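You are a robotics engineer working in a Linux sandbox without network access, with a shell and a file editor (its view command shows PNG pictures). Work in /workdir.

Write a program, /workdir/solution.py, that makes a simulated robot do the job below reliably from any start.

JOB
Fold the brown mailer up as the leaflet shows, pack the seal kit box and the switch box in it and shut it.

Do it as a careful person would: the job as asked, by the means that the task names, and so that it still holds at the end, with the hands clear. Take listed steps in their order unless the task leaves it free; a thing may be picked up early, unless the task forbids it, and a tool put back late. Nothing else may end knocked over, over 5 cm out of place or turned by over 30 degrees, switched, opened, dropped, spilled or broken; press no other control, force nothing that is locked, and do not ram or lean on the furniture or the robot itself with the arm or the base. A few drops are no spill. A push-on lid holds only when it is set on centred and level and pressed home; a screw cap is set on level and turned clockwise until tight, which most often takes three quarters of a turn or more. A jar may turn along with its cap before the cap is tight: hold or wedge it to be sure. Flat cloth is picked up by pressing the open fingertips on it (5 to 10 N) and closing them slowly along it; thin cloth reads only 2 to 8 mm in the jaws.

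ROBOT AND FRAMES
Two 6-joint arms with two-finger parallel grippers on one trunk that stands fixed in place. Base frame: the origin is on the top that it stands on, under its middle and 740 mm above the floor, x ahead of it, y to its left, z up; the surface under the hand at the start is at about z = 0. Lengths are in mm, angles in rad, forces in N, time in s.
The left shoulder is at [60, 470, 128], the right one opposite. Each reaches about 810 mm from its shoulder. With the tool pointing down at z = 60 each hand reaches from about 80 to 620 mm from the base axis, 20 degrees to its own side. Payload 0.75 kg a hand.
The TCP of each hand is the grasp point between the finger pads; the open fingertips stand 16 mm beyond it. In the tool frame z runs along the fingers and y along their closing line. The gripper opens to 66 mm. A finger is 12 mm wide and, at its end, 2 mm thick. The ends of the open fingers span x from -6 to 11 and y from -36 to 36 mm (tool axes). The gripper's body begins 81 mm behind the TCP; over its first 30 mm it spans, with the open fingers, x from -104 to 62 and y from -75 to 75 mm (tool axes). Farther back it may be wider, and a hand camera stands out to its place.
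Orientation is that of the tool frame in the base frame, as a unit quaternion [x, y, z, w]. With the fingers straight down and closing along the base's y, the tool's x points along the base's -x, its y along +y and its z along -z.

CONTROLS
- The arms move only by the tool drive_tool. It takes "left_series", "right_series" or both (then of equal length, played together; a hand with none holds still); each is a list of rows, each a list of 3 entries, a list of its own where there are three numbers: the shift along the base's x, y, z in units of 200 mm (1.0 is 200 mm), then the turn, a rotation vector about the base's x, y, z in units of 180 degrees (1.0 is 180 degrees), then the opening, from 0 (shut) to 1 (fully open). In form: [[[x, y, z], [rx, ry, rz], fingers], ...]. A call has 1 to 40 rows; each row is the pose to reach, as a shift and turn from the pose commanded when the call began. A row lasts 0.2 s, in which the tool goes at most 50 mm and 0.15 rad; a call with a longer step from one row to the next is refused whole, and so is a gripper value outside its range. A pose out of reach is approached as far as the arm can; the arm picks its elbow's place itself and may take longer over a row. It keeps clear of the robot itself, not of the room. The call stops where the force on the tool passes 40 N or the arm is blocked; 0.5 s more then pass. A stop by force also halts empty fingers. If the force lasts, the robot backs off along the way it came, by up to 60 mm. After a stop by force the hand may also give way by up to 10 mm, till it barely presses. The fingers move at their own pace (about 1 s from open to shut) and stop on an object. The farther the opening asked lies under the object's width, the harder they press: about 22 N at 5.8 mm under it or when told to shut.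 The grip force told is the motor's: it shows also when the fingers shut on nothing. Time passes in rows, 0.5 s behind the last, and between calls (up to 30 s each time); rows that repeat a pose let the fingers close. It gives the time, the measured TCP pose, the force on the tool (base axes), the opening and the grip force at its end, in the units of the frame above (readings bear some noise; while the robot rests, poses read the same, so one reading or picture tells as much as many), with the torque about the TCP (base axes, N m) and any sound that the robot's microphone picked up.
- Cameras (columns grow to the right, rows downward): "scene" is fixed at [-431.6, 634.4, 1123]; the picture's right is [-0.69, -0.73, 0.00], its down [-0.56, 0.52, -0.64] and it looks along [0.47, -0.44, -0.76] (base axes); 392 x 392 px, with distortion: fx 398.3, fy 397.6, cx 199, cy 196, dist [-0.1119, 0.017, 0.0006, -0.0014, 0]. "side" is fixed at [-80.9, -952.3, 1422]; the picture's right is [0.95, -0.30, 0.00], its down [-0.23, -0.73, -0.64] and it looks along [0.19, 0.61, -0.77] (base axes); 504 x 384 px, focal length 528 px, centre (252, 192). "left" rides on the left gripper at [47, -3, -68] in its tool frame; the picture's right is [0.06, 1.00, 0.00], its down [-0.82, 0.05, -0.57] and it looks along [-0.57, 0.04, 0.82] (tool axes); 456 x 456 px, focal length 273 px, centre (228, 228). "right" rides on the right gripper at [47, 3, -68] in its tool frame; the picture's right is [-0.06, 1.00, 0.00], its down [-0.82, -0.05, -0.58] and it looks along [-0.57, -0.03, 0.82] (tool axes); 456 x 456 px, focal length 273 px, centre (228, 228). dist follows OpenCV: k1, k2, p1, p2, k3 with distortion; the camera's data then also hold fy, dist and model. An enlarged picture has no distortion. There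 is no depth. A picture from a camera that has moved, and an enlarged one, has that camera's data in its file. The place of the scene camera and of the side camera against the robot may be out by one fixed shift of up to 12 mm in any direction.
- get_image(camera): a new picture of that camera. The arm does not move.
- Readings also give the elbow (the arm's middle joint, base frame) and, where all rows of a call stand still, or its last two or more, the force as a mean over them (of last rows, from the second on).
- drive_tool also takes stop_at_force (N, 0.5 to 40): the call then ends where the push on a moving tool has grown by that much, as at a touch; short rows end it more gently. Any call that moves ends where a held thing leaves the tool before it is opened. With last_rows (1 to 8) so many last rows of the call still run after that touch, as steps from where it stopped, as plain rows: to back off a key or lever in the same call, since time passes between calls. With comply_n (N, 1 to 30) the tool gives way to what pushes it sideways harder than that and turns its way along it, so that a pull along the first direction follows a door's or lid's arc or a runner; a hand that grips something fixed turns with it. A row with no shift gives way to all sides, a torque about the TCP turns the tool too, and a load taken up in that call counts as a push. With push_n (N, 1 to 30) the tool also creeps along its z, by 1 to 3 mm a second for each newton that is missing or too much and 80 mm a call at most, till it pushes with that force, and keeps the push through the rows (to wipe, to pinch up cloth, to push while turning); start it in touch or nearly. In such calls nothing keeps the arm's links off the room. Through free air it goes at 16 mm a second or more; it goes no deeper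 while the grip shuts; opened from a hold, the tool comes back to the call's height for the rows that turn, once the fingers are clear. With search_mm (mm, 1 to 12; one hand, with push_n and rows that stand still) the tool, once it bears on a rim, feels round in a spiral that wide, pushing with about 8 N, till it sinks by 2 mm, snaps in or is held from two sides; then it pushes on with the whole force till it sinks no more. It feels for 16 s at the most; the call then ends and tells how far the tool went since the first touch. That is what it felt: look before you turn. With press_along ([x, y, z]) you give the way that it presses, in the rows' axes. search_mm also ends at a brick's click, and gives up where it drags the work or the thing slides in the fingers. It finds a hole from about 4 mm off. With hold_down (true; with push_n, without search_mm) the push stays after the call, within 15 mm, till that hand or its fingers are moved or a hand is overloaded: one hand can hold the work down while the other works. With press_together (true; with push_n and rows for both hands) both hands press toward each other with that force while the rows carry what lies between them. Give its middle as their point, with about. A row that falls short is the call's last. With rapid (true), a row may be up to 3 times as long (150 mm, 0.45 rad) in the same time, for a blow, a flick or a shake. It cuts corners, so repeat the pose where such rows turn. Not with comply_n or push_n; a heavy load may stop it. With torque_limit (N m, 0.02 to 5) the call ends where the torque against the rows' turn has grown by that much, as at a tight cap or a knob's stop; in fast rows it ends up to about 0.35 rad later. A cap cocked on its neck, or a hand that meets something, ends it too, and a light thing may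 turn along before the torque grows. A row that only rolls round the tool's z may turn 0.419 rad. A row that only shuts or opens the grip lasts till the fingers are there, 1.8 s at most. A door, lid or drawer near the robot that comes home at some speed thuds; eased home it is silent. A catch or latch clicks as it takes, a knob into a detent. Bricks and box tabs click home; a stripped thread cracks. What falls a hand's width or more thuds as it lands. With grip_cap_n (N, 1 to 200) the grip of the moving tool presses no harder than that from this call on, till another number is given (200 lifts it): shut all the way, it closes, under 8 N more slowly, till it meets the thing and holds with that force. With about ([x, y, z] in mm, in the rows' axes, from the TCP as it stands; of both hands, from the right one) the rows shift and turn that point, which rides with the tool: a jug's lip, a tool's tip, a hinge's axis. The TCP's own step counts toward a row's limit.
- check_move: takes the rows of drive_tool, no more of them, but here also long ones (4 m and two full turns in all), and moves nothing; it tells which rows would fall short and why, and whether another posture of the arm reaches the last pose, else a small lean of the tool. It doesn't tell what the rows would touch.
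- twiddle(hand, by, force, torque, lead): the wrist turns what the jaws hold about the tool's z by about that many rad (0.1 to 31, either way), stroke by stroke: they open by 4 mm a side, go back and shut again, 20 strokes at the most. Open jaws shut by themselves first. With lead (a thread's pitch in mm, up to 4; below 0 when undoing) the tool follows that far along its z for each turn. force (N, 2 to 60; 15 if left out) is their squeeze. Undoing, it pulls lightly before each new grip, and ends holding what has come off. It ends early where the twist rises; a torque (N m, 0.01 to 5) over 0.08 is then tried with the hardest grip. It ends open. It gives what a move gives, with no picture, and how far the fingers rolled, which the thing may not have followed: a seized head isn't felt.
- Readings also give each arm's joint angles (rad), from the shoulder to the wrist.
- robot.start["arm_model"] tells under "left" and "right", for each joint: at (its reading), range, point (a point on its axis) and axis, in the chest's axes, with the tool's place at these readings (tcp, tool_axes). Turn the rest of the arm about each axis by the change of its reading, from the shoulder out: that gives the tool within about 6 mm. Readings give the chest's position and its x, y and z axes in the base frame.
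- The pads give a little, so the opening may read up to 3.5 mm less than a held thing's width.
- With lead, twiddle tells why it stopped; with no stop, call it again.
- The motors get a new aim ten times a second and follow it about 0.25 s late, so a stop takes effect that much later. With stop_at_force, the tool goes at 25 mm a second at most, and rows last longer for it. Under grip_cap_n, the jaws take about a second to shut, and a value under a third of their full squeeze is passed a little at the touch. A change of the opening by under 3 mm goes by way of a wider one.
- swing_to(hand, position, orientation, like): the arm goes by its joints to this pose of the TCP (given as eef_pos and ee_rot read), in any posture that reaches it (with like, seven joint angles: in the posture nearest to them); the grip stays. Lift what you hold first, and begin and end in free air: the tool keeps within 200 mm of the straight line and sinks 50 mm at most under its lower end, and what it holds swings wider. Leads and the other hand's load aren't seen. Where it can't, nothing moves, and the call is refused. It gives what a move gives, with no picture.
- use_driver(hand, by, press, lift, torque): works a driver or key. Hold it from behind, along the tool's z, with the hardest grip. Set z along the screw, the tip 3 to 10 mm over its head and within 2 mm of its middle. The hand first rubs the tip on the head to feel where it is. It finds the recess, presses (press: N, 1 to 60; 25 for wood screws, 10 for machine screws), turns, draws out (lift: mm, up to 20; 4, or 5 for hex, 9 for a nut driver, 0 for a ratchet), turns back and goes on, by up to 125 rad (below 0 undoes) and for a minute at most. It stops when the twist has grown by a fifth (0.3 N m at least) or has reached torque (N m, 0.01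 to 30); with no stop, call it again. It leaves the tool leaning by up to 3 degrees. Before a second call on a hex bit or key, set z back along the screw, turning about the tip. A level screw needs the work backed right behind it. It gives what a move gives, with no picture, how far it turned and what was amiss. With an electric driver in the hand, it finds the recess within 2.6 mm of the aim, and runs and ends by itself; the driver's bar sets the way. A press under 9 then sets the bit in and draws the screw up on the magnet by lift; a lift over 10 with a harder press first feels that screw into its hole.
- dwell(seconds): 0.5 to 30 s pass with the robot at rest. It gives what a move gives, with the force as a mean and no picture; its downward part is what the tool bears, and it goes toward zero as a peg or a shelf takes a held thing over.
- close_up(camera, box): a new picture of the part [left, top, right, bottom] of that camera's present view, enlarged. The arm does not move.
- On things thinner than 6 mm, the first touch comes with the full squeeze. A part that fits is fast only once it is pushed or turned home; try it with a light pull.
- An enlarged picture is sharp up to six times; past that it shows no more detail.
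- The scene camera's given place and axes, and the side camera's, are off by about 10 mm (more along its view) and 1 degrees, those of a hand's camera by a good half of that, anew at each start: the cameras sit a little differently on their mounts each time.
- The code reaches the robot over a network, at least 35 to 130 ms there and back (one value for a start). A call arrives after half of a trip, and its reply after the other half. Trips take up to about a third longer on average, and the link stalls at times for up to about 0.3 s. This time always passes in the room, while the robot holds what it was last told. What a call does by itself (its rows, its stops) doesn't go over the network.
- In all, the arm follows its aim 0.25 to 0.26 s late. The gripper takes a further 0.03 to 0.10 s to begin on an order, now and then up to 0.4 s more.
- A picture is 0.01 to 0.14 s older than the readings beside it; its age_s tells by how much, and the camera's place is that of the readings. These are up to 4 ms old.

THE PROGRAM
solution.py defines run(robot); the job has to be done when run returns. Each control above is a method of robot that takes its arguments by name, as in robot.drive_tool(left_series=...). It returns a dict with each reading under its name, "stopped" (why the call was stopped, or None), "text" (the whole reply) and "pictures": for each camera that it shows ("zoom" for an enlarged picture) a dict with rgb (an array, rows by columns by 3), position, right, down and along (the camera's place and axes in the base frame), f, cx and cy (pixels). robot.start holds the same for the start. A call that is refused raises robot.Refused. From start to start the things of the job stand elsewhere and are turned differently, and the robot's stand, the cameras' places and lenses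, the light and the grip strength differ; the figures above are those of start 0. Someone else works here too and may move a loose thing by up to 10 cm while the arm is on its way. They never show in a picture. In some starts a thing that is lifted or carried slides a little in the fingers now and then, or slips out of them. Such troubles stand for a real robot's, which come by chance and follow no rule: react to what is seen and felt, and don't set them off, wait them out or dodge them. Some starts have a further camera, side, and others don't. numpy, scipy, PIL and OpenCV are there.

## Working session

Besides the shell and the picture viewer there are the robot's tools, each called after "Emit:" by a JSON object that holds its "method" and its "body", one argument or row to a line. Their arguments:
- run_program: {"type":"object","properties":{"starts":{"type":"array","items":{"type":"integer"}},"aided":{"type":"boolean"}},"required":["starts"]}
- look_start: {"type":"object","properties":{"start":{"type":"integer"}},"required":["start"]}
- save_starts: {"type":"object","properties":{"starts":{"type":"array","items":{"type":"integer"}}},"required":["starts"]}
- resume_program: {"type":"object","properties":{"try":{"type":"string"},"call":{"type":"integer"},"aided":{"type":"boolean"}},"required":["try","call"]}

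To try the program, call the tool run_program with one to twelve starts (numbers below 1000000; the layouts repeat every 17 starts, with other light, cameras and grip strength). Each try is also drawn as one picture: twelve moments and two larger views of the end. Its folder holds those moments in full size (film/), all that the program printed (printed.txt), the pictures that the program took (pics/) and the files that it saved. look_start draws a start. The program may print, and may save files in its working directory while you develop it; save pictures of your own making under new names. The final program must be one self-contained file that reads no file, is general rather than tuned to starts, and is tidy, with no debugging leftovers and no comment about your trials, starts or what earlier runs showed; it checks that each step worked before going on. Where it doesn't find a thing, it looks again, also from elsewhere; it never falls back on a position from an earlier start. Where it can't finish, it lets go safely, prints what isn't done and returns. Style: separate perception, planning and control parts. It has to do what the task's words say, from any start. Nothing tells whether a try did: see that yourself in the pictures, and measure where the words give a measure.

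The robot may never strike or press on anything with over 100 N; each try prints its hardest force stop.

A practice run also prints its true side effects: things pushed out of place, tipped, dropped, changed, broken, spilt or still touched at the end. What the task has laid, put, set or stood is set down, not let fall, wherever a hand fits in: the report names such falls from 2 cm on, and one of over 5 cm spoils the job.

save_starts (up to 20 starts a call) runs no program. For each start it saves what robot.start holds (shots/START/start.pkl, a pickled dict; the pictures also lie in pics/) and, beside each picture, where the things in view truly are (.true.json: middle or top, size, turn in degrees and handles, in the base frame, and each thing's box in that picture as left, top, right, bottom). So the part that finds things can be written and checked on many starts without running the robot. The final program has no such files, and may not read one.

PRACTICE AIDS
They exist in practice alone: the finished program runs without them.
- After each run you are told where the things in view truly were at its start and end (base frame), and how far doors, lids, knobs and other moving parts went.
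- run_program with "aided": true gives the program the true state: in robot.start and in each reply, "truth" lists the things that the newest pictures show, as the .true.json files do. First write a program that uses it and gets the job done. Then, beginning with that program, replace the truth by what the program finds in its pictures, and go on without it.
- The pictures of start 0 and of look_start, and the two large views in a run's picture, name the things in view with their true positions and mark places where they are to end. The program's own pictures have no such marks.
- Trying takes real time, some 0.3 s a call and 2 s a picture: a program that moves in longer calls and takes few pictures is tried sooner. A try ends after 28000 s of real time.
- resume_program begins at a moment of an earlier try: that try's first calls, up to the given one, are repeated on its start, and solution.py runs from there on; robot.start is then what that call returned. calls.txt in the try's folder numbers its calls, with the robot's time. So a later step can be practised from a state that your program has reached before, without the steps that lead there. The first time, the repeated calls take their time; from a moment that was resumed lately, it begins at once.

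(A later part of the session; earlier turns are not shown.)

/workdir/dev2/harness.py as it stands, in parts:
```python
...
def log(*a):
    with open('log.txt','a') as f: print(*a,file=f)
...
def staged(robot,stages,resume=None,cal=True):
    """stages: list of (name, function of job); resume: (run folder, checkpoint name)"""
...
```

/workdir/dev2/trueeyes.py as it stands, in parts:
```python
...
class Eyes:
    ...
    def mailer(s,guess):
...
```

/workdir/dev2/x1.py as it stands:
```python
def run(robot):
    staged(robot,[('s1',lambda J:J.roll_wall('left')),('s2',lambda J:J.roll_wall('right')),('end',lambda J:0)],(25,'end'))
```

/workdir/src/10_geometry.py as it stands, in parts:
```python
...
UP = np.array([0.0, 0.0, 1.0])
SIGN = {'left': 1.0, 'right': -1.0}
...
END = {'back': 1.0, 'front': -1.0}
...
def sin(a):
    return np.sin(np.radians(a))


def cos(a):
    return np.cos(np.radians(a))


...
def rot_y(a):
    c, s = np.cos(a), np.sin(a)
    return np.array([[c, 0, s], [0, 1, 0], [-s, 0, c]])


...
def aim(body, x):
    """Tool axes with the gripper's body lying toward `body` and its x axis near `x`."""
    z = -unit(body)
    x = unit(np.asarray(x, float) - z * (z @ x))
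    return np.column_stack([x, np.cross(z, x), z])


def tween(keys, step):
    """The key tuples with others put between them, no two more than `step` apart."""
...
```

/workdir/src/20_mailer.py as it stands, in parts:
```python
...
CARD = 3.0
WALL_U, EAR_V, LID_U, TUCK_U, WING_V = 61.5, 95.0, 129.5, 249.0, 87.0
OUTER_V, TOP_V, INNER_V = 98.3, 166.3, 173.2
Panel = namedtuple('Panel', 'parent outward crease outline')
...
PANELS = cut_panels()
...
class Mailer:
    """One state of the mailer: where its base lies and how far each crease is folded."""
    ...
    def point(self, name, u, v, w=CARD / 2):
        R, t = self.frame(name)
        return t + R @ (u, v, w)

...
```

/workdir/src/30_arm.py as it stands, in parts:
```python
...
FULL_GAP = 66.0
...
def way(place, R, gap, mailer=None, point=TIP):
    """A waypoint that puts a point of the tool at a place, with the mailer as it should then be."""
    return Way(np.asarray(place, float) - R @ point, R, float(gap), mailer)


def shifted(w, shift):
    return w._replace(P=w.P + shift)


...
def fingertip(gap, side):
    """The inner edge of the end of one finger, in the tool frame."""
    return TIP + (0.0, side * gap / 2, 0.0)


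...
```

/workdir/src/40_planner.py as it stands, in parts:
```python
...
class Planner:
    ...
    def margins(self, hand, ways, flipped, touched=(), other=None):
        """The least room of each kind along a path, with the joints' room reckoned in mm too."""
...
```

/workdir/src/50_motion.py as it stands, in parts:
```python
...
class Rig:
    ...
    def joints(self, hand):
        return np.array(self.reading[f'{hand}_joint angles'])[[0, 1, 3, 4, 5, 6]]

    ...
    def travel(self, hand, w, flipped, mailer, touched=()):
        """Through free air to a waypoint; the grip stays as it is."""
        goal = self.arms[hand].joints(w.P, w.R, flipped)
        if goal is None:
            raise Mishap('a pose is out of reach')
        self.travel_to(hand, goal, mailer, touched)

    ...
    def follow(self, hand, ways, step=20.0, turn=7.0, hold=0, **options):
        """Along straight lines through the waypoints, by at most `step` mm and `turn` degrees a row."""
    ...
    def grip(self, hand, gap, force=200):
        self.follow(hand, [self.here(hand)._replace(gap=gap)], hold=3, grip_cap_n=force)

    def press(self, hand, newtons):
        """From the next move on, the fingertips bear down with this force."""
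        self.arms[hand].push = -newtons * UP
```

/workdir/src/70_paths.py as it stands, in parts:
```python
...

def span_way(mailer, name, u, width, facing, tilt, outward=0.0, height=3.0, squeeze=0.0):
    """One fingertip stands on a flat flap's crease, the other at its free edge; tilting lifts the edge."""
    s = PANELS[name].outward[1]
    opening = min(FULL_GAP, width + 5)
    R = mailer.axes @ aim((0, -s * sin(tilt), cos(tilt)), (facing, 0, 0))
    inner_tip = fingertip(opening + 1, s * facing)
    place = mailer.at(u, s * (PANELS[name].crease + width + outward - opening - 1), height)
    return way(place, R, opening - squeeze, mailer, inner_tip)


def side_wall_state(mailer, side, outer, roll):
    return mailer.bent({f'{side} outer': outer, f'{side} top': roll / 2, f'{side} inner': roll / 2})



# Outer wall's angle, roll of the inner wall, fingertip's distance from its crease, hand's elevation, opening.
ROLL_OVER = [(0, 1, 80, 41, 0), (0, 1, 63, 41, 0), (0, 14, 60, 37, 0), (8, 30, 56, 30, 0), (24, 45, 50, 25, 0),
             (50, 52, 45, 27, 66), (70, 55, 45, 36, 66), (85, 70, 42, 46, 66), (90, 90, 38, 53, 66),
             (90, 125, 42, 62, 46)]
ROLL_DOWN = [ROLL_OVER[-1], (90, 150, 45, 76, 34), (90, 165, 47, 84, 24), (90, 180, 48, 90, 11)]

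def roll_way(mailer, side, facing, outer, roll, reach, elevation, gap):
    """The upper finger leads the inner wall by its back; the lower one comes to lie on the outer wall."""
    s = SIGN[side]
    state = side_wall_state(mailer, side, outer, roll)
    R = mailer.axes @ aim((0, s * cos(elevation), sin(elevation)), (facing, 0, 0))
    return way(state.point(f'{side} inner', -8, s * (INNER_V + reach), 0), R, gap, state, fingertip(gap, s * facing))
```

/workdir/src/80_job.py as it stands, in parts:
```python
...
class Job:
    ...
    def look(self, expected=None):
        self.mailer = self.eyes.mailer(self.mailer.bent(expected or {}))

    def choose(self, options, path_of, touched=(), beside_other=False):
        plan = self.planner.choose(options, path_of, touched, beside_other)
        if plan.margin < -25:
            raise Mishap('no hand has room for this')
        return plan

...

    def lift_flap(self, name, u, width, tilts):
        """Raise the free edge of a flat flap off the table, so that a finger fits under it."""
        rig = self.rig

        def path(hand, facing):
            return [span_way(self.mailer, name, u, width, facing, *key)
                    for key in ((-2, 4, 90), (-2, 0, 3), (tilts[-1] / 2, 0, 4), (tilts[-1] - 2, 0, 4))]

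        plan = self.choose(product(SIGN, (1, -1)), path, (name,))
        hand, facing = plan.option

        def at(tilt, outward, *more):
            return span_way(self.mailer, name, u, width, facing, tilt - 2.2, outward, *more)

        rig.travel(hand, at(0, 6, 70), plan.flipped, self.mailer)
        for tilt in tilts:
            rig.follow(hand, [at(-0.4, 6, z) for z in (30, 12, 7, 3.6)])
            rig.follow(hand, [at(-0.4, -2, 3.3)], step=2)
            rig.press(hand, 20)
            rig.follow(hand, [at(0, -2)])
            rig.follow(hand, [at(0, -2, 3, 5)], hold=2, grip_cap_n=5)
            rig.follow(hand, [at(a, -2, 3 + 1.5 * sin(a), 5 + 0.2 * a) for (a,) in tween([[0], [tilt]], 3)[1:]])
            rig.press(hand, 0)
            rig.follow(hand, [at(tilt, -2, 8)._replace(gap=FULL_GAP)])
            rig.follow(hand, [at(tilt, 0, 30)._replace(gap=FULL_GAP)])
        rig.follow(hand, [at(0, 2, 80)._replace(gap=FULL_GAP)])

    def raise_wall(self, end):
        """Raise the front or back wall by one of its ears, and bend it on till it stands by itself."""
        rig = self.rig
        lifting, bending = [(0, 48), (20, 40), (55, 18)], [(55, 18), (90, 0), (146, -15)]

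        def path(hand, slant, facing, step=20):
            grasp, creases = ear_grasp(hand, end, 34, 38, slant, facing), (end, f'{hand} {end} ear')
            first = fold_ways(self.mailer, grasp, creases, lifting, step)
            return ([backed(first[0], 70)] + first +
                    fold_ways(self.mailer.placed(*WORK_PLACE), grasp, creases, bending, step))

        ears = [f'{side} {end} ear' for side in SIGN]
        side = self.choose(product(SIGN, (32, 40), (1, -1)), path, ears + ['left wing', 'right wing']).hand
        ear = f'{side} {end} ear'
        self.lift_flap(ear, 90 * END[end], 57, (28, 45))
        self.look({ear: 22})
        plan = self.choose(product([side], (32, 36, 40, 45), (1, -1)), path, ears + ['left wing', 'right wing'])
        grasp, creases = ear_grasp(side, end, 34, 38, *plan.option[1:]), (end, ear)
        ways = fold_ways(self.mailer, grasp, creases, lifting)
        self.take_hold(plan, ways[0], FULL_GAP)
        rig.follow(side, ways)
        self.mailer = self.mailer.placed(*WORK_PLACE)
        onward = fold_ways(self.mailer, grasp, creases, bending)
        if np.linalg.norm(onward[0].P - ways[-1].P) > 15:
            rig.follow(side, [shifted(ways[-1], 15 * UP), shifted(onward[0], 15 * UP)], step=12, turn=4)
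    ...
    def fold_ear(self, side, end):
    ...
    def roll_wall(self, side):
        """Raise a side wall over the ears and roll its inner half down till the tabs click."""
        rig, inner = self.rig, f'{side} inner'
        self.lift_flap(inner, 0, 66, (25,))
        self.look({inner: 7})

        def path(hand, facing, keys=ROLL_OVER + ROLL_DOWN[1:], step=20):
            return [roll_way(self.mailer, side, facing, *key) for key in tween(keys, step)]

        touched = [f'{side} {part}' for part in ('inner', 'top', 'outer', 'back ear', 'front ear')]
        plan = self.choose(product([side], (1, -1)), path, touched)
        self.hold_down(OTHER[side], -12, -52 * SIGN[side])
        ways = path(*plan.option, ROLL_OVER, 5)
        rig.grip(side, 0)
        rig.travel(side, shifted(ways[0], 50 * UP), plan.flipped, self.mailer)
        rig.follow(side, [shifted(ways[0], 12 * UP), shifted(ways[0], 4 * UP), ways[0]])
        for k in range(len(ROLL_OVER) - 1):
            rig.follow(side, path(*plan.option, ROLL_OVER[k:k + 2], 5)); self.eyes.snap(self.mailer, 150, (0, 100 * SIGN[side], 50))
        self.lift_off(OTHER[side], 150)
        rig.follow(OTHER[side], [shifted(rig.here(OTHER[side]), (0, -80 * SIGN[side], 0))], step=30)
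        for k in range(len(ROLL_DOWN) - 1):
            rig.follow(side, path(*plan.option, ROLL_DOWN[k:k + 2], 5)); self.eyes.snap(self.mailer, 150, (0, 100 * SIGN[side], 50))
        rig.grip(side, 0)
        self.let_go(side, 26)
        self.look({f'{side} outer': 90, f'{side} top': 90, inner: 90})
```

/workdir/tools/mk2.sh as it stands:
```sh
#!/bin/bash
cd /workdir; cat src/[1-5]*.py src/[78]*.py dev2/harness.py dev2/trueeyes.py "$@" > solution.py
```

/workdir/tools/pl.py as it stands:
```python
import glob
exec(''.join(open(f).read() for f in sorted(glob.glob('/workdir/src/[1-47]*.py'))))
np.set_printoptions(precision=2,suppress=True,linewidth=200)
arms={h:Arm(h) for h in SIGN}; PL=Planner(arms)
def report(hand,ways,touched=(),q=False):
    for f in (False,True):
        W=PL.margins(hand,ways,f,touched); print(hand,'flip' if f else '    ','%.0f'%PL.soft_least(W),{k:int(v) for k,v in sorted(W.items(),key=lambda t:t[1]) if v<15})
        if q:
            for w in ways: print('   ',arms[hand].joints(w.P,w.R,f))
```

```bash
cd /workdir; python - <<'E'
s=open('src/70_paths.py').read()
s=s[:s.index('def roll_way')]+'''def roll_way(mailer, side, facing, lean, u, outer, roll, reach, elevation, gap):
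    """The upper finger leads the inner wall by its back; the lower one comes to lie on the outer wall."""
    s = SIGN[side]
    state = side_wall_state(mailer, side, outer, roll)
    R = aim((0, s * cos(elevation), sin(elevation)), (facing, 0, 0)) @ rot_y(np.radians(lean * min(outer / 80, 1)))
    place = state.point(f'{side} inner', u, s * (INNER_V + reach), 0)
    return way(place, mailer.axes @ R, gap, state, fingertip(gap, s * facing))
'''
open('src/70_paths.py','w').write(s)
E
python - <<'E'
exec(open('/workdir/tools/pl.py').read())
T=[f'left {part}' for part in ('inner', 'top', 'outer', 'back ear', 'front ear')]
for pose in ((285,0,0),(273,-12,-10),(300,10,8)):
  for ba in (76,86):
    m=Mailer(*pose,{'back':ba,'front':83,**{f'{s} {e} ear':75 for s in SIGN for e in END}})
    path=lambda h,f,l,u:[roll_way(m,'left',f,l,u,*k) for k in ROLL_OVER+ROLL_DOWN[1:]]
    for f in (1,-1):
        p=PL.choose(product(['left'],[f],range(-24,25,4),(-20,-12,-4,4)),path,T); W=PL.margins('left',path(*p.option),p.flipped,T); print(pose,ba,p.option,p.flipped,round(p.margin),{k:int(v) for k,v in sorted(W.items(),key=lambda t:t[1]) if v<15})
E
```

```text
(285, 0, 0) 76 ('left', 1, -12, -12) True 0 {'joints': 6, 'table': 8, 'shoulder': 9, 'left top': 11, 'lid': 12, 'left wing': 12, 'left outer': 13, 'left back ear': 14}
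(285, 0, 0) 76 ('left', -1, -8, -20) False 2 {'table': 8, 'shoulder': 8, 'wrist': 11, 'left wing': 11, 'lid': 12}
(285, 0, 0) 86 ('left', 1, -8, -20) True -3 {'joints': 1, 'shoulder': 7, 'left wing': 8, 'table': 8, 'lid': 8}
(285, 0, 0) 86 ('left', -1, 8, -4) False -6 {'left wing': -2, 'lid': -1, 'table': 8, 'tuck': 8, 'shoulder': 14}
(273, -12, -10) 76 ('left', 1, -12, -20) True 0 {'joints': 4, 'table': 8, 'left top': 10, 'left back ear': 13, 'left outer': 13, 'left inner': 13}
(273, -12, -10) 76 ('left', -1, -12, -20) False 5 {'table': 8, 'front': 12}
(273, -12, -10) 86 ('left', 1, -8, -20) True -3 {'joints': 0, 'left wing': 8, 'table': 8, 'lid': 8}
(273, -12, -10) 86 ('left', -1, -16, -20) False -1 {'wrist': 6, 'left wing': 6, 'lid': 7, 'table': 8, 'front': 8}
(300, 10, 8) 76 ('left', 1, -8, -4) True -5 {'shoulder': -2, 'joints': 1, 'table': 8, 'left wing': 10, 'lid': 10}
(300, 10, 8) 76 ('left', -1, -24, -4) True -5 {'shoulder': -1, 'wrist': 1, 'front': 6, 'left front ear': 8, 'table': 8, 'left outer': 11, 'left top': 14}
(300, 10, 8) 86 ('left', 1, -8, -12) True -9 {'shoulder': -4, 'left wing': 0, 'lid': 0, 'joints': 2, 'table': 8}
(300, 10, 8) 86 ('left', -1, -24, -4) True -6 {'shoulder': -1, 'wrist': 1, 'front': 6, 'left front ear': 8, 'table': 8, 'left wing': 9, 'lid': 9, 'left outer': 11, 'left top': 14}
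```

```bash
cd /workdir; python - <<'E'
s=open('src/80_job.py').read()
s=s.replace('''        def path(hand, facing, keys=ROLL_OVER + ROLL_DOWN[1:], step=20):
            return [roll_way(self.mailer, side, facing, *key) for key in tween(keys, step)]
''','''        def path(hand, facing, lean, u, keys=ROLL_OVER + ROLL_DOWN[1:], step=70):
            return [roll_way(self.mailer, side, facing, lean, u, *key) for key in tween(keys, step)]
''')
s=s.replace("plan = self.choose(product([side], (1, -1)), path, touched)","plan = self.choose(product([side], (1, -1), (-8, -12, -16), (-18, -10)), path, touched)")
open('src/80_job.py','w').write(s)
E
tools/mk2.sh dev2/x1.py; python tools/dry2.py 4 | cut -c1-190
```

```text
#### s1 at call 180
  plan ('left', 1)  -5 {'left back ear': -1, 'left front ear': 0} 0.0s
  plan ('left', -1, -8, -18)  1 {'shoulder': 6, 'table': 8, 'wrist': 9, 'left wing': 12, 'lid': 13} 0.5s
  plan ('right', 1)  16 {} 0.0s
#### s2 at call 218
  plan ('right', 1)  -5 {'right back ear': -1, 'right front ear': 0} 0.0s
  plan ('right', -1, -8, -18)  2 {'shoulder': 7, 'table': 8, 'right wing': 12, 'lid': 13, 'wrist': 13} 0.6s
  plan ('left', 1)  3 {'left inner': 6, 'left top': 9, 'left outer': 13} 0.0s
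#### end at call 256
 time 123.80000000000003
```

Emit:
{"method": "resume_program", "body": {
  "try": "025_start4",
  "call": 180,
  "aided": true
}}

```text
start 4: the program ran to its end; ended at 539 s after 97 calls; force stops 1, the hardest at 41 N; side effects: sp box is still touched; sp switch is still touched; picture: runs/026_start4/film.png
truly, at the start (base frame, mm): brown mailer middle [162.0, 155.0, 2.0], turned -86.0 degrees; seal kit box middle [463.0, -213.0, 10.0], turned 146.0 degrees; brown mailer inside top [166.0, 155.0, 3.0], turned -86.0 degrees; switch box middle [209.0, -170.0, 11.0], turned -57.0 degrees; brown mailer lid middle [351.0, 169.0, 2.0], turned to -0.0 degrees (shut 90.0, open 0.0); brown mailer tuck flap middle [441.0, 176.0, 2.0], turned to -0.0 degrees (shut 90.0, open 0.0); brown mailer right lid wing middle [360.0, 57.0, 2.0], turned to 0.0 degrees (shut 90.0, open 0.0); mailer leaflet middle [592.0, 127.0, 133.0], turned -91.0 degrees; brown mailer left lid wing middle [343.0, 281.0, 2.0], turned to 0.0 degrees (shut 90.0, open 0.0); brown mailer back wall middle [257.0, 162.0, 2.0], turned to -0.0 degrees (shut 90.0, open 0.0); brown mailer right back ear middle [265.0, 40.0, 2.0], turned to 0.0 degrees (shut 90.0, open 0.0); brown mailer left back ear middle [247.0, 284.0, 2.0], turned to 0.0 degrees (shut 90.0, open 0.0); brown mailer right inner wall middle [177.0, -51.0, 2.0], turned to 0.0 degrees (shut 90.0, open 0.0); brown mailer right wall top middle [175.0, -15.0, 2.0], turned to 0.0 degrees (shut 90.0, open 0.0); brown mailer right outer wall middle [172.0, 23.0, 2.0], turned to 0.0 degrees (shut 90.0, open 0.0); brown mailer left outer wall middle [152.0, 287.0, 2.0], turned to 0.0 degrees (shut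 90.0, open 0.0)
truly, at the end (base frame, mm): brown mailer middle [315.0, -17.0, 2.0], turned -82.0 degrees; seal kit box middle [492.0, -301.0, 10.0], turned -180.0 degrees; brown mailer inside top [319.0, -17.0, 3.0], turned -82.0 degrees; switch box middle [401.0, -390.0, 10.0], turned -1.0 degrees; brown mailer right inner wall middle [345.0, -222.0, 3.0], turned to 2.4 degrees (shut 90.0, open 0.0); brown mailer left back ear middle [343.0, 92.0, 39.0], turned to 71.0 degrees (shut 90.0, open 0.0); brown mailer left outer wall middle [296.0, 114.0, 2.0], turned to 0.0 degrees (shut 90.0, open 0.0); brown mailer front wall middle [221.0, -31.0, 2.0], turned to 0.1 degrees (shut 90.0, open 0.0); brown mailer right wall top middle [339.0, -185.0, 2.0], turned to -0.4 degrees (shut 90.0, open 0.0); brown mailer back wall middle [384.0, -7.0, 35.0], turned to 76.7 degrees (shut 90.0, open 0.0); brown mailer left front ear middle [204.0, 90.0, 5.0], turned to 7.7 degrees (shut 90.0, open 0.0); brown mailer left wall top middle [291.0, 151.0, 2.0], turned to 0.9 degrees (shut 90.0, open 0.0); brown mailer right outer wall middle [334.0, -148.0, 2.0], turned to 0.1 degrees (shut 90.0, open 0.0); brown mailer left inner wall middle [286.0, 185.0, 14.0], turned to 21.0 degrees (shut 90.0, open 0.0); brown mailer lid middle [405.0, -4.0, 126.0], turned to -0.0 degrees (shut 90.0, open 0.0); brown mailer left lid wing middle [389.0, 107.0, 127.0], turned to 0.2 degrees (shut 90.0, open 0.0)
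truly, parts that move: brown mailer lid turns from 90 (shut) to 0 (open) degrees: -0 at the start, -0 to 0.1 on the way, -0 at the end; brown mailer tuck flap turns from 90 (shut) to 0 (open) degrees: -0 at the start, -0 to -0 on the way, -0 at the end; brown mailer right lid wing turns from 90 (shut) to 0 (open) degrees: 0 at the start, 0 to 0.3 on the way, 0.2 at the end; brown mailer left lid wing turns from 90 (shut) to 0 (open) degrees: 0 at the start, 0 to 0.2 on the way, 0.2 at the end; brown mailer back wall turns from 90 (shut) to 0 (open) degrees: -0 at the start, -0 to 141.8 on the way, 76.7 at the end; brown mailer right back ear turns from 90 (shut) to 0 (open) degrees: 0 at the start, -12.2 to 0.5 on the way, -1.4 at the end; brown mailer left back ear turns from 90 (shut) to 0 (open) degrees: 0 at the start, -13 to 120.2 on the way, 71 at the end; brown mailer right inner wall turns from 90 (shut) to 0 (open) degrees: 0 at the start, -0.1 to 18.6 on the way, 2.4 at the end
```

```bash
cd /workdir; cat runs/026_start4/log.txt | cut -c1-150 | head -70; cat runs/026_start4/printed.txt | head; wc -l runs/026_start4/calls.txt; tail -3 runs/026_start4/calls.txt; sed -n 176,184p runs/026_start4/calls.txt
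```

```text
#### s1 at call 180
  plan ('left', 1)  -5 {'left back ear': -1, 'left front ear': 0} 0.0s
181 422s sw l e1/0 F[ 0 -1 2] g65.7/0 M(315,-17,9) ba=77 lbe=71 lfe=8
182 423s dr l e1/0 F[ 0 -2 2] g65.7/0 M(315,-17,9) 
183 425s dr l e1/0 F[-2 4 0] g65.7/0 M(315,-17,9) 
184 426s dr l e1/0 F[ 1 -2 13] g65.7/0 M(315,-17,9) 
185 427s dr l e2/0 F[ 1 -1 14] g61.4/2 M(315,-15,9) 
186 430s dr l e4/1 F[-1 5 6] g56.5/0 M(315,-15,9) 
187 431s dr l e2/0 F[ 0 0 -2] g66.0/0 M(315,-17,9) 
188 432s dr l e1/0 F[ 0 0 -3] g66.0/0 M(315,-17,9) 
189 433s dr l e1/0 F[ 3 -3 0] g66.0/0 M(315,-17,9) 
190 436s sw l e2/0 F[-1 1 -3] g66.0/0 M(315,-17,9) 
  look M(315,-17,9) ba=77 lbe=71 lfe=8
  plan ('left', 1, -12, -10) flip -3 {'shoulder': 1, 'joints': 6, 'table': 8, 'left wing': 8, 'lid': 9, 'left top': 11, 'left outer': 14} 0.5s
  plan ('right', 1)  19 {} 0.0s
195 439s dr r e7/1 F[1 2 2] g0.0/21 M(315,-17,9) 
196 441s sw r e5/1 F[1 0 1] g0.0/21 M(315,-17,9) 
197 444s dr r e1/1 F[0 1 7] g0.0/21 M(315,-17,9) 
198 445s dr r e1/0 F[ 1 1 20] g0.0/21 M(315,-17,9) 
199 447s dr l e7/1 F[ 0 -1 -1] g0.0/20 M(315,-17,9) 
200 449s sw l e0/0 F[ 3 -3 0] g0.0/20 M(315,-17,9) 
201 451s sw l e1/0 F[ 2 -3 -2] g0.0/20 M(315,-17,9) 
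202 453s dr l e1/0 F[0 0 2] g0.0/20 M(315,-17,9) 
203 454s dr l e3/1 F[-6 13 8] g0.0/20 M(315,-17,9) 
206 456s dr l e6/1 F[ 0 9 -2] g0.0/20 M(316,-18,9) lt=5 li=5
209 458s dr l e3/1 F[-2 4 -2] g0.0/20 M(316,-19,9) lt=15 li=28
212 460s dr l e2/0 F[-1 4 3] g0.0/20 M(316,-19,9) lo=10 li=50
215 464s dr l e2/0 F[-3 2 1] g66.0/0 M(316,-19,9) lo=0 lt=1 li=21
218 466s dr l e1/0 F[-3 3 0] g66.0/0 M(316,-19,9) 
221 468s dr l e1/0 F[-3 4 1] g66.0/0 M(316,-19,9) 
224 470s dr l e1/0 F[-3 3 0] g66.0/0 M(316,-19,9) 
227 472s dr l e1/0 F[-3 4 0] g45.9/0 M(316,-19,9) 
230 475s dr r e1/0 F[ 0 0 -2] g0.0/21 M(315,-19,9) 
231 476s dr r e1/0 F[3 4 1] g0.0/21 M(315,-19,9) 
232 478s dr l e1/0 F[-3 4 0] g34.3/0 M(315,-19,9) 
235 479s dr l e1/0 F[-4 4 0] g23.5/0 M(315,-19,9) 
238 481s dr l e1/0 F[-3 4 -1] g11.2/0 M(315,-19,9) 
241 483s dr l e1/0 F[-3 4 0] g0.0/21 M(315,-19,9) 
242 485s dr l e1/0 F[-1 0 0] g26.0/0 M(315,-19,9) 
243 487s dr l e2/0 F[-1 0 -3] g26.0/0 M(315,-19,9) 
244 489s dr l e4/0 F[ 0 -1 -2] g65.9/0 M(315,-19,9) 
245 490s sw l e1/1 F[ 4 -1 3] g65.9/0 M(315,-19,9) 
246 493s sw l e2/1 F[-3 1 -1] g65.9/0 M(315,-19,9) 
247 496s sw l e2/0 F[-4 1 -5] g65.9/0 M(315,-19,9) 
248 497s sw l e1/0 F[-1 2 -1] g65.9/0 M(315,-19,9) 
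249 500s dr r e3/1 F[ 0 0 -1] g66.0/0 M(315,-19,9) 
250 502s sw r e2/0 F[ 1 0 -3] g66.0/0 M(315,-19,9) 
  look M(315,-19,9) ba=77 lbe=71 lfe=8 li=21
#### s2 at call 254
  plan ('right', 1)  18 {} 0.0s
255 505s sw r e1/0 F[2 1 1] g66.0/0 M(315,-19,9) 
256 507s dr r e1/0 F[2 1 2] g66.0/0 M(315,-19,9) 
257 509s dr r e1/0 F[-3 -4 0] g66.0/0 M(315,-18,8) 
258 509s dr r e1/0 F[ 3 2 15] g66.0/0 M(315,-18,8) 
259 516s dr r e1/0 F[ 2 0 15] g65.4/5 M(315,-18,8) 
260 518s dr r e1/1 F[-2 -7 12] g65.3/3 M(315,-18,8) rt=6 ri=19
261 519s dr r e1/0 F[ 0 -1 -3] g66.2/0 M(315,-17,8) rt=-0 ri=2
262 520s dr r e1/0 F[-1 0 -3] g66.2/0 M(315,-17,8) 
263 521s dr r e2/1 F[4 4 0] g66.2/0 M(315,-17,8) 
264 524s sw r e2/0 F[ 0 0 -3] g66.2/0 M(315,-17,8) 
  look M(315,-17,8) ba=77 lbe=71 lfe=8 li=21 ri=2
  plan ('right', -1, -16, -18)  7 {'table': 8} 0.5s
  plan ('left', 1)  18 {} 0.0s
269 527s dr l e2/1 F[1 0 2] g0.1/21 M(315,-17,8) 
270 529s sw l e2/0 F[-3 6 -2] g0.1/21 M(315,-17,8) 
271 532s dr l e1/0 F[ 1 -2 2] g0.1/21 M(315,-17,8) 
272 533s dr l e1/0 F[ 1 0 14] g0.1/21 M(315,-17,8) 
273 535s dr r e6/1 F[ 1 2 -1] g0.0/21 M(315,-17,8) 
274 537s sw r e1/0 F[1 0 2] g0.0/21 M(315,-17,8) 
275 539s dr r e0/0 F[0 0 8] g0.0/0 M(315,-17,8)  MISHAP stopped in row 4 (right hand): the force on the tool passed its limit at 41 N (the readings ar
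277 runs/026_start4/calls.txt
275 538.7 s drive_tool
276 538.9 s close_up
277 539.0 s close_up
176 418.6 s swing_to
177 418.7 s close_up
178 418.9 s close_up
179 419.0 s get_image
180 419.1 s get_image
181 421.5 s swing_to
182 423.3 s drive_tool
183 425.0 s drive_tool
184 425.8 s drive_tool
```

```bash
cd /workdir; python - <<'E'
s=open('src/50_motion.py').read()
s+='''
    def feel(self, hand, w, point):
        """Touch down at a waypoint; how much higher than planned a point of the tool came to rest."""
        self.follow(hand, [shifted(w, 6 * UP), shifted(w, 2 * UP)])
        self.press(hand, 10)
        self.follow(hand, [shifted(w, -UP)], hold=1)
        P, R = self.arms[hand].pose(self.joints(hand))
        self.press(hand, 0)
        self.follow(hand, [shifted(w, 7 * UP)])
        return (P + R @ point - w.P - w.R @ point)[2]
'''
open('src/50_motion.py','w').write(s)

s=open('src/70_paths.py').read()
a=s.index('def span_way'); b=s.index('def side_wall_state')
s=s[:a]+'''SPAN = 63.0


def span_way(mailer, ear, facing, tilt, outward, height, gap=SPAN):
    """One fingertip stands by a flat ear's crease, the other at its free edge; tilting lifts the edge."""
    s, e = PANELS[ear].outward[1], END[PANELS[ear].parent]
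    R = mailer.axes @ aim((0, -s * sin(tilt), cos(tilt)), (facing, 0, 0))
    place = mailer.at(90 * e, s * (EAR_EDGE_V + outward - SPAN), height)
    return way(place, R, gap, mailer, fingertip(SPAN, s * facing))


def flick_way(mailer, side, facing, angle, reach):
    """The lower finger bears on the free edge of an inner wall, which stands at `angle`."""
    s = SIGN[side]
    R = mailer.axes @ aim((0, s * cos(70), sin(70)), (facing, 0, 0))
    place = mailer.at(-10, s * (INNER_V - 2 + reach * cos(angle)), 0.5 + reach * sin(angle))
    return way(place, R, 30, mailer, fingertip(30, -s * facing))


'''+s[b:]
s=s.replace('''[(0, 1, 80, 41, 0), (0, 1, 63, 41, 0), (0, 14, 60, 37, 0), (8, 30, 56, 30, 0), (24, 45, 50, 25, 0),
''','''[(0, 5, 80, 41, 0), (0, 7, 50, 41, 0), (0, 20, 46, 38, 0), (8, 38, 45, 30, 0), (24, 48, 45, 25, 0),
''')
open('src/70_paths.py','w').write(s)
s=open('src/20_mailer.py').read()
s=s.replace("OUTER_V, TOP_V, INNER_V = 98.3, 166.3, 173.2","OUTER_V, TOP_V, INNER_V, EAR_EDGE_V = 98.3, 166.3, 173.2, 152.0")
open('src/20_mailer.py','w').write(s)

s=open('src/80_job.py').read()
a=s.index('    def lift_flap'); b=s.index('    def raise_wall')
s=s[:a]+'''    def lift_ear(self, ear):
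        """Bend a flat ear up between the fingertips of one hand, so that a finger fits under it."""
        rig, s = self.rig, PANELS[ear].outward[1]

        def path(hand, facing):
            return [span_way(self.mailer, ear, facing, *key) for key in ((0, 4, 90), (-3, 0, 3), (22, 0, 4), (43, 0, 4))]

        plan = self.choose(product(SIGN, (1, -1)), path, (ear,))
        hand, facing = plan.option
        rig.travel(hand, span_way(self.mailer, ear, facing, -6, 6, 70), plan.flipped, self.mailer)
        rig.follow(hand, [span_way(self.mailer, ear, facing, -6, 6, 30)])
        outer = rig.feel(hand, span_way(self.mailer, ear, facing, -6, 6, SPAN * sin(6)), fingertip(SPAN, -s * facing))
        inner = rig.feel(hand, span_way(self.mailer, ear, facing, 2, 2, CARD), fingertip(SPAN, s * facing))
        level = np.degrees((outer - inner - CARD + 0.6) / SPAN); log('  probe %.1f %.1f level %.1f' % (outer, inner, level))

        def at(tilt, outward, height, gap=SPAN):
            return span_way(self.mailer, ear, facing, level + tilt, outward, inner + height, gap)

        for tilt, nudge, hover in ((28, -3, 3.8), (45, -7, 6.0)):
            rig.follow(hand, [at(-0.7, nudge + 11, z) for z in (14, 8, hover)])
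            rig.follow(hand, [at(-0.7, nudge, hover)], step=2)
            rig.press(hand, 20)
            rig.follow(hand, [at(0, nudge, 3)])
            rig.follow(hand, [at(0, nudge, 3, SPAN - 7)], grip_cap_n=5)
            rig.follow(hand, [at(a, nudge, 3 + 1.5 * sin(a), SPAN - 7 - 0.2 * a) for (a,) in tween([[0], [tilt]], 3)[1:]])
            rig.press(hand, 0)
            rig.follow(hand, [at(tilt, nudge, 8, FULL_GAP)])
            rig.follow(hand, [at(tilt, nudge + 2, 30, FULL_GAP)])
        rig.follow(hand, [at(0, 2, 80, FULL_GAP)])

'''+s[b:]
s=s.replace("self.lift_flap(ear, 90 * END[end], 57, (28, 45))","self.lift_ear(ear)")
s=s.replace('''        self.lift_flap(inner, 0, 66, (25,))
        self.look({inner: 7})
''','')
a=s.index("        ways = path(*plan.option, ROLL_OVER, 5)"); b=s.index("        for k in range(len(ROLL_OVER) - 1):")
s=s[:a]+'''        facing = plan.option[1]

        def flick(angle, reach):
            return flick_way(self.mailer, side, facing, angle, reach)

        rig.grip(side, 30)
        rig.travel(side, shifted(flick(0, 78), 60 * UP), plan.flipped, self.mailer)
        rig.follow(side, [shifted(flick(0, 78), z * UP) for z in (12, 4, 0)])
        rig.press(side, 4)
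        rig.follow(side, [flick(0, 64.5)], step=2)
        rig.press(side, 0)
        for keys in ([(0, 64.5), (20, 63)], [(20, 63), (40, 61)], [(40, 61), (55, 59)]):
            rig.follow(side, [flick(*key) for key in tween(keys, 2.5)[1:]])
        rig.follow(side, [flick(30, 62), flick(15, 85)], step=8)
        ways = path(*plan.option, ROLL_OVER, 5)
        rig.follow(side, [shifted(ways[0], 12 * UP), ways[0]])
'''+s[b:]
s=s.replace("if plan.margin < -25:","if plan.margin < -40:")
s=s.replace("(32, 40), (1, -1)), path, ears","(32, 40, 50), (1, -1)), path, ears").replace("(32, 36, 40, 45), (1, -1))","(32, 36, 40, 45, 50), (1, -1))")
open('src/80_job.py','w').write(s)
E
cat > dev2/x1.py <<'E'
def run(robot):
    staged(robot,[('park',park),('back',lambda J:J.raise_wall('back')),('front',lambda J:J.raise_wall('front')),
   ('e1',lambda J:J.fold_ear('left','back')),('e2',lambda J:J.fold_ear('right','back')),('e3',lambda J:J.fold_ear('left','front')),('e4',lambda J:J.fold_ear('right','front')),
   ('s1',lambda J:J.roll_wall('left')),('s2',lambda J:J.roll_wall('right')),('end',lambda J:0)])
E
tools/mk2.sh dev2/x1.py; python tools/dry2.py 11 | cut -c1-190
```

```text
#### park at call 0
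#### back at call 14
  plan ('left', 50, 1) flip -11 {'shoulder': -6, 'table': -4, 'left wing': -1, 'wrist': 1} 0.1s
  plan ('left', -1)  24 {} 0.0s
  probe -4.5 -4.8 level -1.9
  plan ('left', 50, 1) flip -11 {'shoulder': -6, 'table': -4, 'left wing': -1, 'wrist': 1} 0.2s
#### front at call 57
  plan ('right', 40, 1) flip -5 {'right wing': -2, 'wrist': 3, 'joints': 4, 'shoulder': 10, 'table': 12} 0.2s
  plan ('right', -1)  26 {} 0.0s
  probe -4.9 -5.1 level -2.0
  plan ('right', 40, 1) flip -5 {'right wing': -2, 'wrist': 3, 'joints': 4, 'shoulder': 10, 'table': 12} 0.1s
#### e1 at call 97
  plan ('left', Grasp(panel='left back ear', point=(105.5, 133.0), slant=(50.00000000000001), facing=1.0))  4 {'tuck': 9, 'wrist': 10, 'lid': 11, 'left wing': 13} 0.5s
#### e2 at call 109
  plan ('right', Grasp(panel='right back ear', point=(105.5, -133.0), slant=(-50.00000000000001), facing=-1.0))  1 {'wrist': 4, 'tuck': 9, 'lid': 11, 'right wing': 13} 0.4s
#### e3 at call 121
  plan ('left', Grasp(panel='left front ear', point=(-95.5, 138.0), slant=(165.00000000000003), facing=-1.0))  11 {'front': 13} 0.2s
#### e4 at call 132
  plan ('right', Grasp(panel='right front ear', point=(-95.5, -138.0), slant=(-165.00000000000003), facing=1.0))  11 {'front': 13} 0.3s
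#### s1 at call 143
  plan ('left', 1, -8, -18) flip 2 {'joints': 6, 'shoulder': 10, 'table': 13, 'left wing': 14} 0.3s
  plan ('right', 1)  10 {} 0.0s
#### s2 at call 182
  plan ('right', 1, -8, -18) flip -0 {'joints': 3, 'shoulder': 6, 'table': 13, 'right wing': 14} 0.4s
  plan ('left', 1)  2 {'left inner': 6, 'left top': 9, 'left outer': 13} 0.0s
#### end at call 219
 time 518.9999999999997
```

Emit:
{"method": "run_program", "body": {
  "starts": [4,8,11],
  "aided": true
}}

```text
start 4: the program ran to its end; ended at 483 s after 218 calls; force stops 1, the hardest at 40 N; side effects: sp box is still touched; sp box left inner is still touched; picture: runs/027_start4/film.png
truly, at the start (base frame, mm): brown mailer middle [162.0, 155.0, 2.0], turned -86.0 degrees; seal kit box middle [463.0, -213.0, 10.0], turned 146.0 degrees; brown mailer inside top [166.0, 155.0, 3.0], turned -86.0 degrees; switch box middle [209.0, -170.0, 11.0], turned -57.0 degrees; brown mailer lid middle [351.0, 169.0, 2.0], turned to -0.0 degrees (shut 90.0, open 0.0); brown mailer tuck flap middle [441.0, 176.0, 2.0], turned to -0.0 degrees (shut 90.0, open 0.0); brown mailer right lid wing middle [360.0, 57.0, 2.0], turned to 0.0 degrees (shut 90.0, open 0.0); mailer leaflet middle [592.0, 127.0, 133.0], turned -91.0 degrees; brown mailer left lid wing middle [343.0, 281.0, 2.0], turned to 0.0 degrees (shut 90.0, open 0.0); brown mailer back wall middle [257.0, 162.0, 2.0], turned to -0.0 degrees (shut 90.0, open 0.0); brown mailer right back ear middle [265.0, 40.0, 2.0], turned to 0.0 degrees (shut 90.0, open 0.0); brown mailer left back ear middle [247.0, 284.0, 2.0], turned to 0.0 degrees (shut 90.0, open 0.0); brown mailer right inner wall middle [177.0,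 -51.0, 2.0], turned to 0.0 degrees (shut 90.0, open 0.0); brown mailer right wall top middle [175.0, -15.0, 2.0], turned to 0.0 degrees (shut 90.0, open 0.0); brown mailer right outer wall middle [172.0, 23.0, 2.0], turned to 0.0 degrees (shut 90.0, open 0.0); brown mailer left outer wall middle [152.0, 287.0, 2.0], turned to 0.0 degrees (shut 90.0, open 0.0)
truly, at the end (base frame, mm): brown mailer middle [271.0, -9.0, 2.0], turned -89.0 degrees; seal kit box middle [491.0, -301.0, 10.0], turned -180.0 degrees; brown mailer inside top [275.0, -9.0, 3.0], turned -89.0 degrees; switch box middle [399.0, -390.0, 11.0], turned 0.0 degrees; brown mailer left wall top middle [270.0, 84.0, 72.0], turned to 52.5 degrees (shut 90.0, open 0.0); brown mailer left inner wall middle [271.0, 51.0, 88.0], turned to 9.0 degrees (shut 90.0, open 0.0); brown mailer left front ear middle [227.0, 81.0, 40.0], turned to 99.6 degrees (shut 90.0, open 0.0); brown mailer left outer wall middle [270.0, 88.0, 36.0], turned to 92.1 degrees (shut 90.0, open 0.0); brown mailer right front ear middle [229.0, -114.0, 40.0], turned to 70.0 degrees (shut 90.0, open 0.0); brown mailer front wall middle [202.0, -10.0, 34.0], turned to 76.0 degrees (shut 90.0, open 0.0); brown mailer left back ear middle [315.0, 81.0, 41.0], turned to 101.0 degrees (shut 90.0, open 0.0); brown mailer right back ear middle [318.0, -111.0, 40.0], turned to 73.7 degrees (shut 90.0, open 0.0); brown mailer right outer wall middle [273.0, -141.0, 2.0], turned to 0.2 degrees (shut 90.0, open 0.0); brown mailer back wall middle [342.0, -8.0, 34.0], turned to 73.7 degrees (shut 90.0, open 0.0); brown mailer left lid wing middle [367.0, 105.0, 125.0], turned to 0.2 degrees (shut 90.0, open 0.0); brown mailer right wall top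 middle [274.0, -179.0, 2.0], turned to -0.1 degrees (shut 90.0, open 0.0)
truly, parts that move: brown mailer lid turns from 90 (shut) to 0 (open) degrees: -0 at the start, -0 to 0.1 on the way, 0 at the end; brown mailer tuck flap turns from 90 (shut) to 0 (open) degrees: -0 at the start, -0 to -0 on the way, -0 at the end; brown mailer right lid wing turns from 90 (shut) to 0 (open) degrees: 0 at the start, 0 to 0.4 on the way, 0.3 at the end; brown mailer left lid wing turns from 90 (shut) to 0 (open) degrees: 0 at the start, 0 to 0.2 on the way, 0.2 at the end; brown mailer back wall turns from 90 (shut) to 0 (open) degrees: -0 at the start, -0 to 141.8 on the way, 73.7 at the end; brown mailer right back ear turns from 90 (shut) to 0 (open) degrees: 0 at the start, -12 to 126.2 on the way, 73.7 at the end; brown mailer left back ear turns from 90 (shut) to 0 (open) degrees: 0 at the start, -13.1 to 127.9 on the way, 101 at the end; brown mailer right inner wall turns from 90 (shut) to 0 (open) degrees: 0 at the start, -0.1 to 0 on the way, -0.1 at the end

start 8: the program ran to its end; ended at 465 s after 213 calls; force stops 1, the hardest at 41 N; side effects: sp box is still touched; sp box left inner is still touched; picture: runs/027_start8/film.png
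truly, at the start (base frame, mm): brown mailer middle [133.0, 65.0, 2.0], turned -83.0 degrees; seal kit box middle [520.0, -277.0, 10.0], turned 65.0 degrees; brown mailer inside top [137.0, 65.0, 3.0], turned -83.0 degrees; switch box middle [172.0, -226.0, 11.0], turned 140.0 degrees; brown mailer lid middle [321.0, 88.0, 2.0], turned to 0.0 degrees (shut 90.0, open 0.0); brown mailer tuck flap middle [410.0, 99.0, 2.0], turned to -0.0 degrees (shut 90.0, open 0.0); brown mailer right lid wing middle [335.0, -24.0, 2.0], turned to 0.0 degrees (shut 90.0, open 0.0); mailer leaflet middle [556.0, 91.0, 133.0], turned -102.0 degrees; brown mailer back wall middle [228.0, 76.0, 2.0], turned to -0.0 degrees (shut 90.0, open 0.0); brown mailer left lid wing middle [308.0, 199.0, 2.0], turned to 0.0 degrees (shut 90.0, open 0.0); brown mailer right back ear middle [241.0, -46.0, 2.0], turned to 0.0 degrees (shut 90.0, open 0.0); brown mailer left back ear middle [211.0, 198.0, 2.0], turned to 0.0 degrees (shut 90.0, open 0.0); stapler arm middle [581.0, -475.0, 41.0], turned to -0.0 degrees (shut 0.0, open 9.0); brown mailer right outer wall middle [149.0, -67.0, 2.0], turned to 0.0 degrees (shut 90.0, open 0.0); brown mailer right wall top middle [153.0, -104.0, 2.0], turned to 0.0 degrees (shut 90.0, open 0.0); brown mailer left outer wall middle [117.0, 196.0, 2.0], turned to 0.0 degrees (shut 90.0, open 0.0)
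truly, at the end (base frame, mm): brown mailer middle [284.0, 2.0, 2.0], turned -84.0 degrees; seal kit box middle [520.0, -277.0, 10.0], turned 65.0 degrees; brown mailer inside top [288.0, 2.0, 3.0], turned -84.0 degrees; switch box middle [401.0, -392.0, 11.0], turned -179.0 degrees; brown mailer left wall top middle [275.0, 95.0, 71.0], turned to 55.9 degrees (shut 90.0, open 0.0); brown mailer left inner wall middle [278.0, 62.0, 86.0], turned to 9.8 degrees (shut 90.0, open 0.0); brown mailer left outer wall middle [275.0, 99.0, 36.0], turned to 91.1 degrees (shut 90.0, open 0.0); brown mailer left front ear middle [234.0, 89.0, 39.0], turned to 96.9 degrees (shut 90.0, open 0.0); brown mailer right front ear middle [252.0, -106.0, 39.0], turned to 71.0 degrees (shut 90.0, open 0.0); brown mailer left back ear middle [320.0, 96.0, 41.0], turned to 100.0 degrees (shut 90.0, open 0.0); brown mailer front wall middle [216.0, -5.0, 34.0], turned to 77.8 degrees (shut 90.0, open 0.0); brown mailer right back ear middle [340.0, -95.0, 40.0], turned to 75.5 degrees (shut 90.0, open 0.0); brown mailer right outer wall middle [298.0, -130.0, 2.0], turned to 0.2 degrees (shut 90.0, open 0.0); brown mailer back wall middle [355.0, 9.0, 34.0], turned to 73.4 degrees (shut 90.0, open 0.0); brown mailer left lid wing middle [371.0, 123.0, 125.0], turned to 0.2 degrees (shut 90.0, open 0.0); brown mailer right wall top middle [302.0, -167.0, 2.0], turned to -0.0 degrees (shut 90.0, open 0.0)
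truly, parts that move: brown mailer lid turns from 90 (shut) to 0 (open) degrees: 0 at the start, 0 to 0.4 on the way, 0.1 at the end; brown mailer tuck flap turns from 90 (shut) to 0 (open) degrees: -0 at the start, -1.1 to -0 on the way, -0.9 at the end; brown mailer right lid wing turns from 90 (shut) to 0 (open) degrees: 0 at the start, 0 to 0.2 on the way, 0.1 at the end; brown mailer back wall turns from 90 (shut) to 0 (open) degrees: -0 at the start, -0 to 142 on the way, 73.4 at the end; brown mailer left lid wing turns from 90 (shut) to 0 (open) degrees: 0 at the start, 0 to 0.2 on the way, 0.2 at the end; brown mailer right back ear turns from 90 (shut) to 0 (open) degrees: 0 at the start, -1.2 to 128 on the way, 75.5 at the end; brown mailer left back ear turns from 90 (shut) to 0 (open) degrees: 0 at the start, -12.3 to 126.4 on the way, 100 at the end; stapler arm turns from 0 (shut) to 9 (open) degrees: -0 at the start, -0 to -0 on the way, -0 at the end

start 11: the program ran to its end; ended at 477 s after 219 calls; force stops 1, the hardest at 42 N; side effects: sp box is still touched; sp box left inner is still touched; picture: runs/027_start11/film.png
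truly, at the start (base frame, mm): brown mailer middle [149.0, 117.0, 2.0], turned -73.0 degrees; seal kit box middle [509.0, -143.0, 10.0], turned 15.0 degrees; brown mailer inside top [153.0, 118.0, 3.0], turned -73.0 degrees; switch box middle [363.0, -149.0, 11.0], turned 144.0 degrees; brown mailer lid middle [330.0, 173.0, 2.0], turned to -0.0 degrees (shut 90.0, open 0.0); brown mailer back wall middle [240.0, 146.0, 2.0], turned to -0.0 degrees (shut 90.0, open 0.0); brown mailer tuck flap middle [416.0, 200.0, 2.0], turned to -0.0 degrees (shut 90.0, open 0.0); brown mailer left lid wing middle [297.0, 281.0, 2.0], turned to 0.0 degrees (shut 90.0, open 0.0); brown mailer right lid wing middle [364.0, 66.0, 2.0], turned to 0.0 degrees (shut 90.0, open 0.0); brown mailer left back ear middle [202.0, 262.0, 2.0], turned to 0.0 degrees (shut 90.0, open 0.0); brown mailer right back ear middle [275.0, 28.0, 2.0], turned to 0.0 degrees (shut 90.0, open 0.0); mailer leaflet middle [542.0, 269.0, 133.0], turned -80.0 degrees; brown mailer left outer wall middle [110.0, 244.0, 2.0], turned to 0.0 degrees (shut 90.0, open 0.0); brown mailer right outer wall middle [188.0, -9.0, 2.0], turned to 0.0 degrees (shut 90.0, open 0.0); brown mailer left wall top middle [98.0, 279.0, 2.0], turned to 0.0 degrees (shut 90.0, open 0.0); brown mailer right wall top middle [200.0, -45.0, 2.0], turned to 0.0 degrees (shut 90.0, open 0.0)
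truly, at the end (base frame, mm): brown mailer middle [276.0, -1.0, 2.0], turned -89.0 degrees; seal kit box middle [490.0, -301.0, 10.0], turned 0.0 degrees; brown mailer inside top [280.0, -1.0, 3.0], turned -89.0 degrees; switch box middle [400.0, -390.0, 11.0], turned -180.0 degrees; brown mailer left wall top middle [274.0, 92.0, 72.0], turned to 51.5 degrees (shut 90.0, open 0.0); brown mailer left inner wall middle [275.0, 61.0, 90.0], turned to 7.6 degrees (shut 90.0, open 0.0); brown mailer left front ear middle [232.0, 89.0, 40.0], turned to 97.8 degrees (shut 90.0, open 0.0); brown mailer left outer wall middle [274.0, 96.0, 36.0], turned to 91.6 degrees (shut 90.0, open 0.0); brown mailer right front ear middle [234.0, -107.0, 39.0], turned to 69.5 degrees (shut 90.0, open 0.0); brown mailer front wall middle [206.0, -2.0, 34.0], turned to 76.8 degrees (shut 90.0, open 0.0); brown mailer left back ear middle [318.0, 90.0, 40.0], turned to 99.4 degrees (shut 90.0, open 0.0); brown mailer right back ear middle [322.0, -102.0, 40.0], turned to 75.1 degrees (shut 90.0, open 0.0); brown mailer right outer wall middle [278.0, -134.0, 2.0], turned to 0.2 degrees (shut 90.0, open 0.0); brown mailer back wall middle [347.0, 0.0, 34.0], turned to 74.1 degrees (shut 90.0, open 0.0); brown mailer left lid wing middle [371.0, 113.0, 125.0], turned to 0.1 degrees (shut 90.0, open 0.0); brown mailer right wall top middle [279.0, -171.0, 2.0], turned to -0.1 degrees (shut 90.0, open 0.0)
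truly, parts that move: brown mailer lid turns from 90 (shut) to 0 (open) degrees: -0 at the start, -0.3 to -0 on the way, -0.3 at the end; brown mailer back wall turns from 90 (shut) to 0 (open) degrees: -0 at the start, -0 to 142.4 on the way, 74.1 at the end; brown mailer tuck flap turns from 90 (shut) to 0 (open) degrees: -0 at the start, -0.8 to -0 on the way, -0.6 at the end; brown mailer left lid wing turns from 90 (shut) to 0 (open) degrees: 0 at the start, 0 to 0.2 on the way, 0.1 at the end; brown mailer right lid wing turns from 90 (shut) to 0 (open) degrees: 0 at the start, 0 to 0.3 on the way, 0.2 at the end; brown mailer left back ear turns from 90 (shut) to 0 (open) degrees: 0 at the start, -13.7 to 128.1 on the way, 99.4 at the end; brown mailer right back ear turns from 90 (shut) to 0 (open) degrees: 0 at the start, -1.2 to 128.1 on the way, 75.1 at the end; brown mailer left outer wall turns from 90 (shut) to 0 (open) degrees: 0 at the start, -0.1 to 92.2 on the way, 91.6 at the end
```

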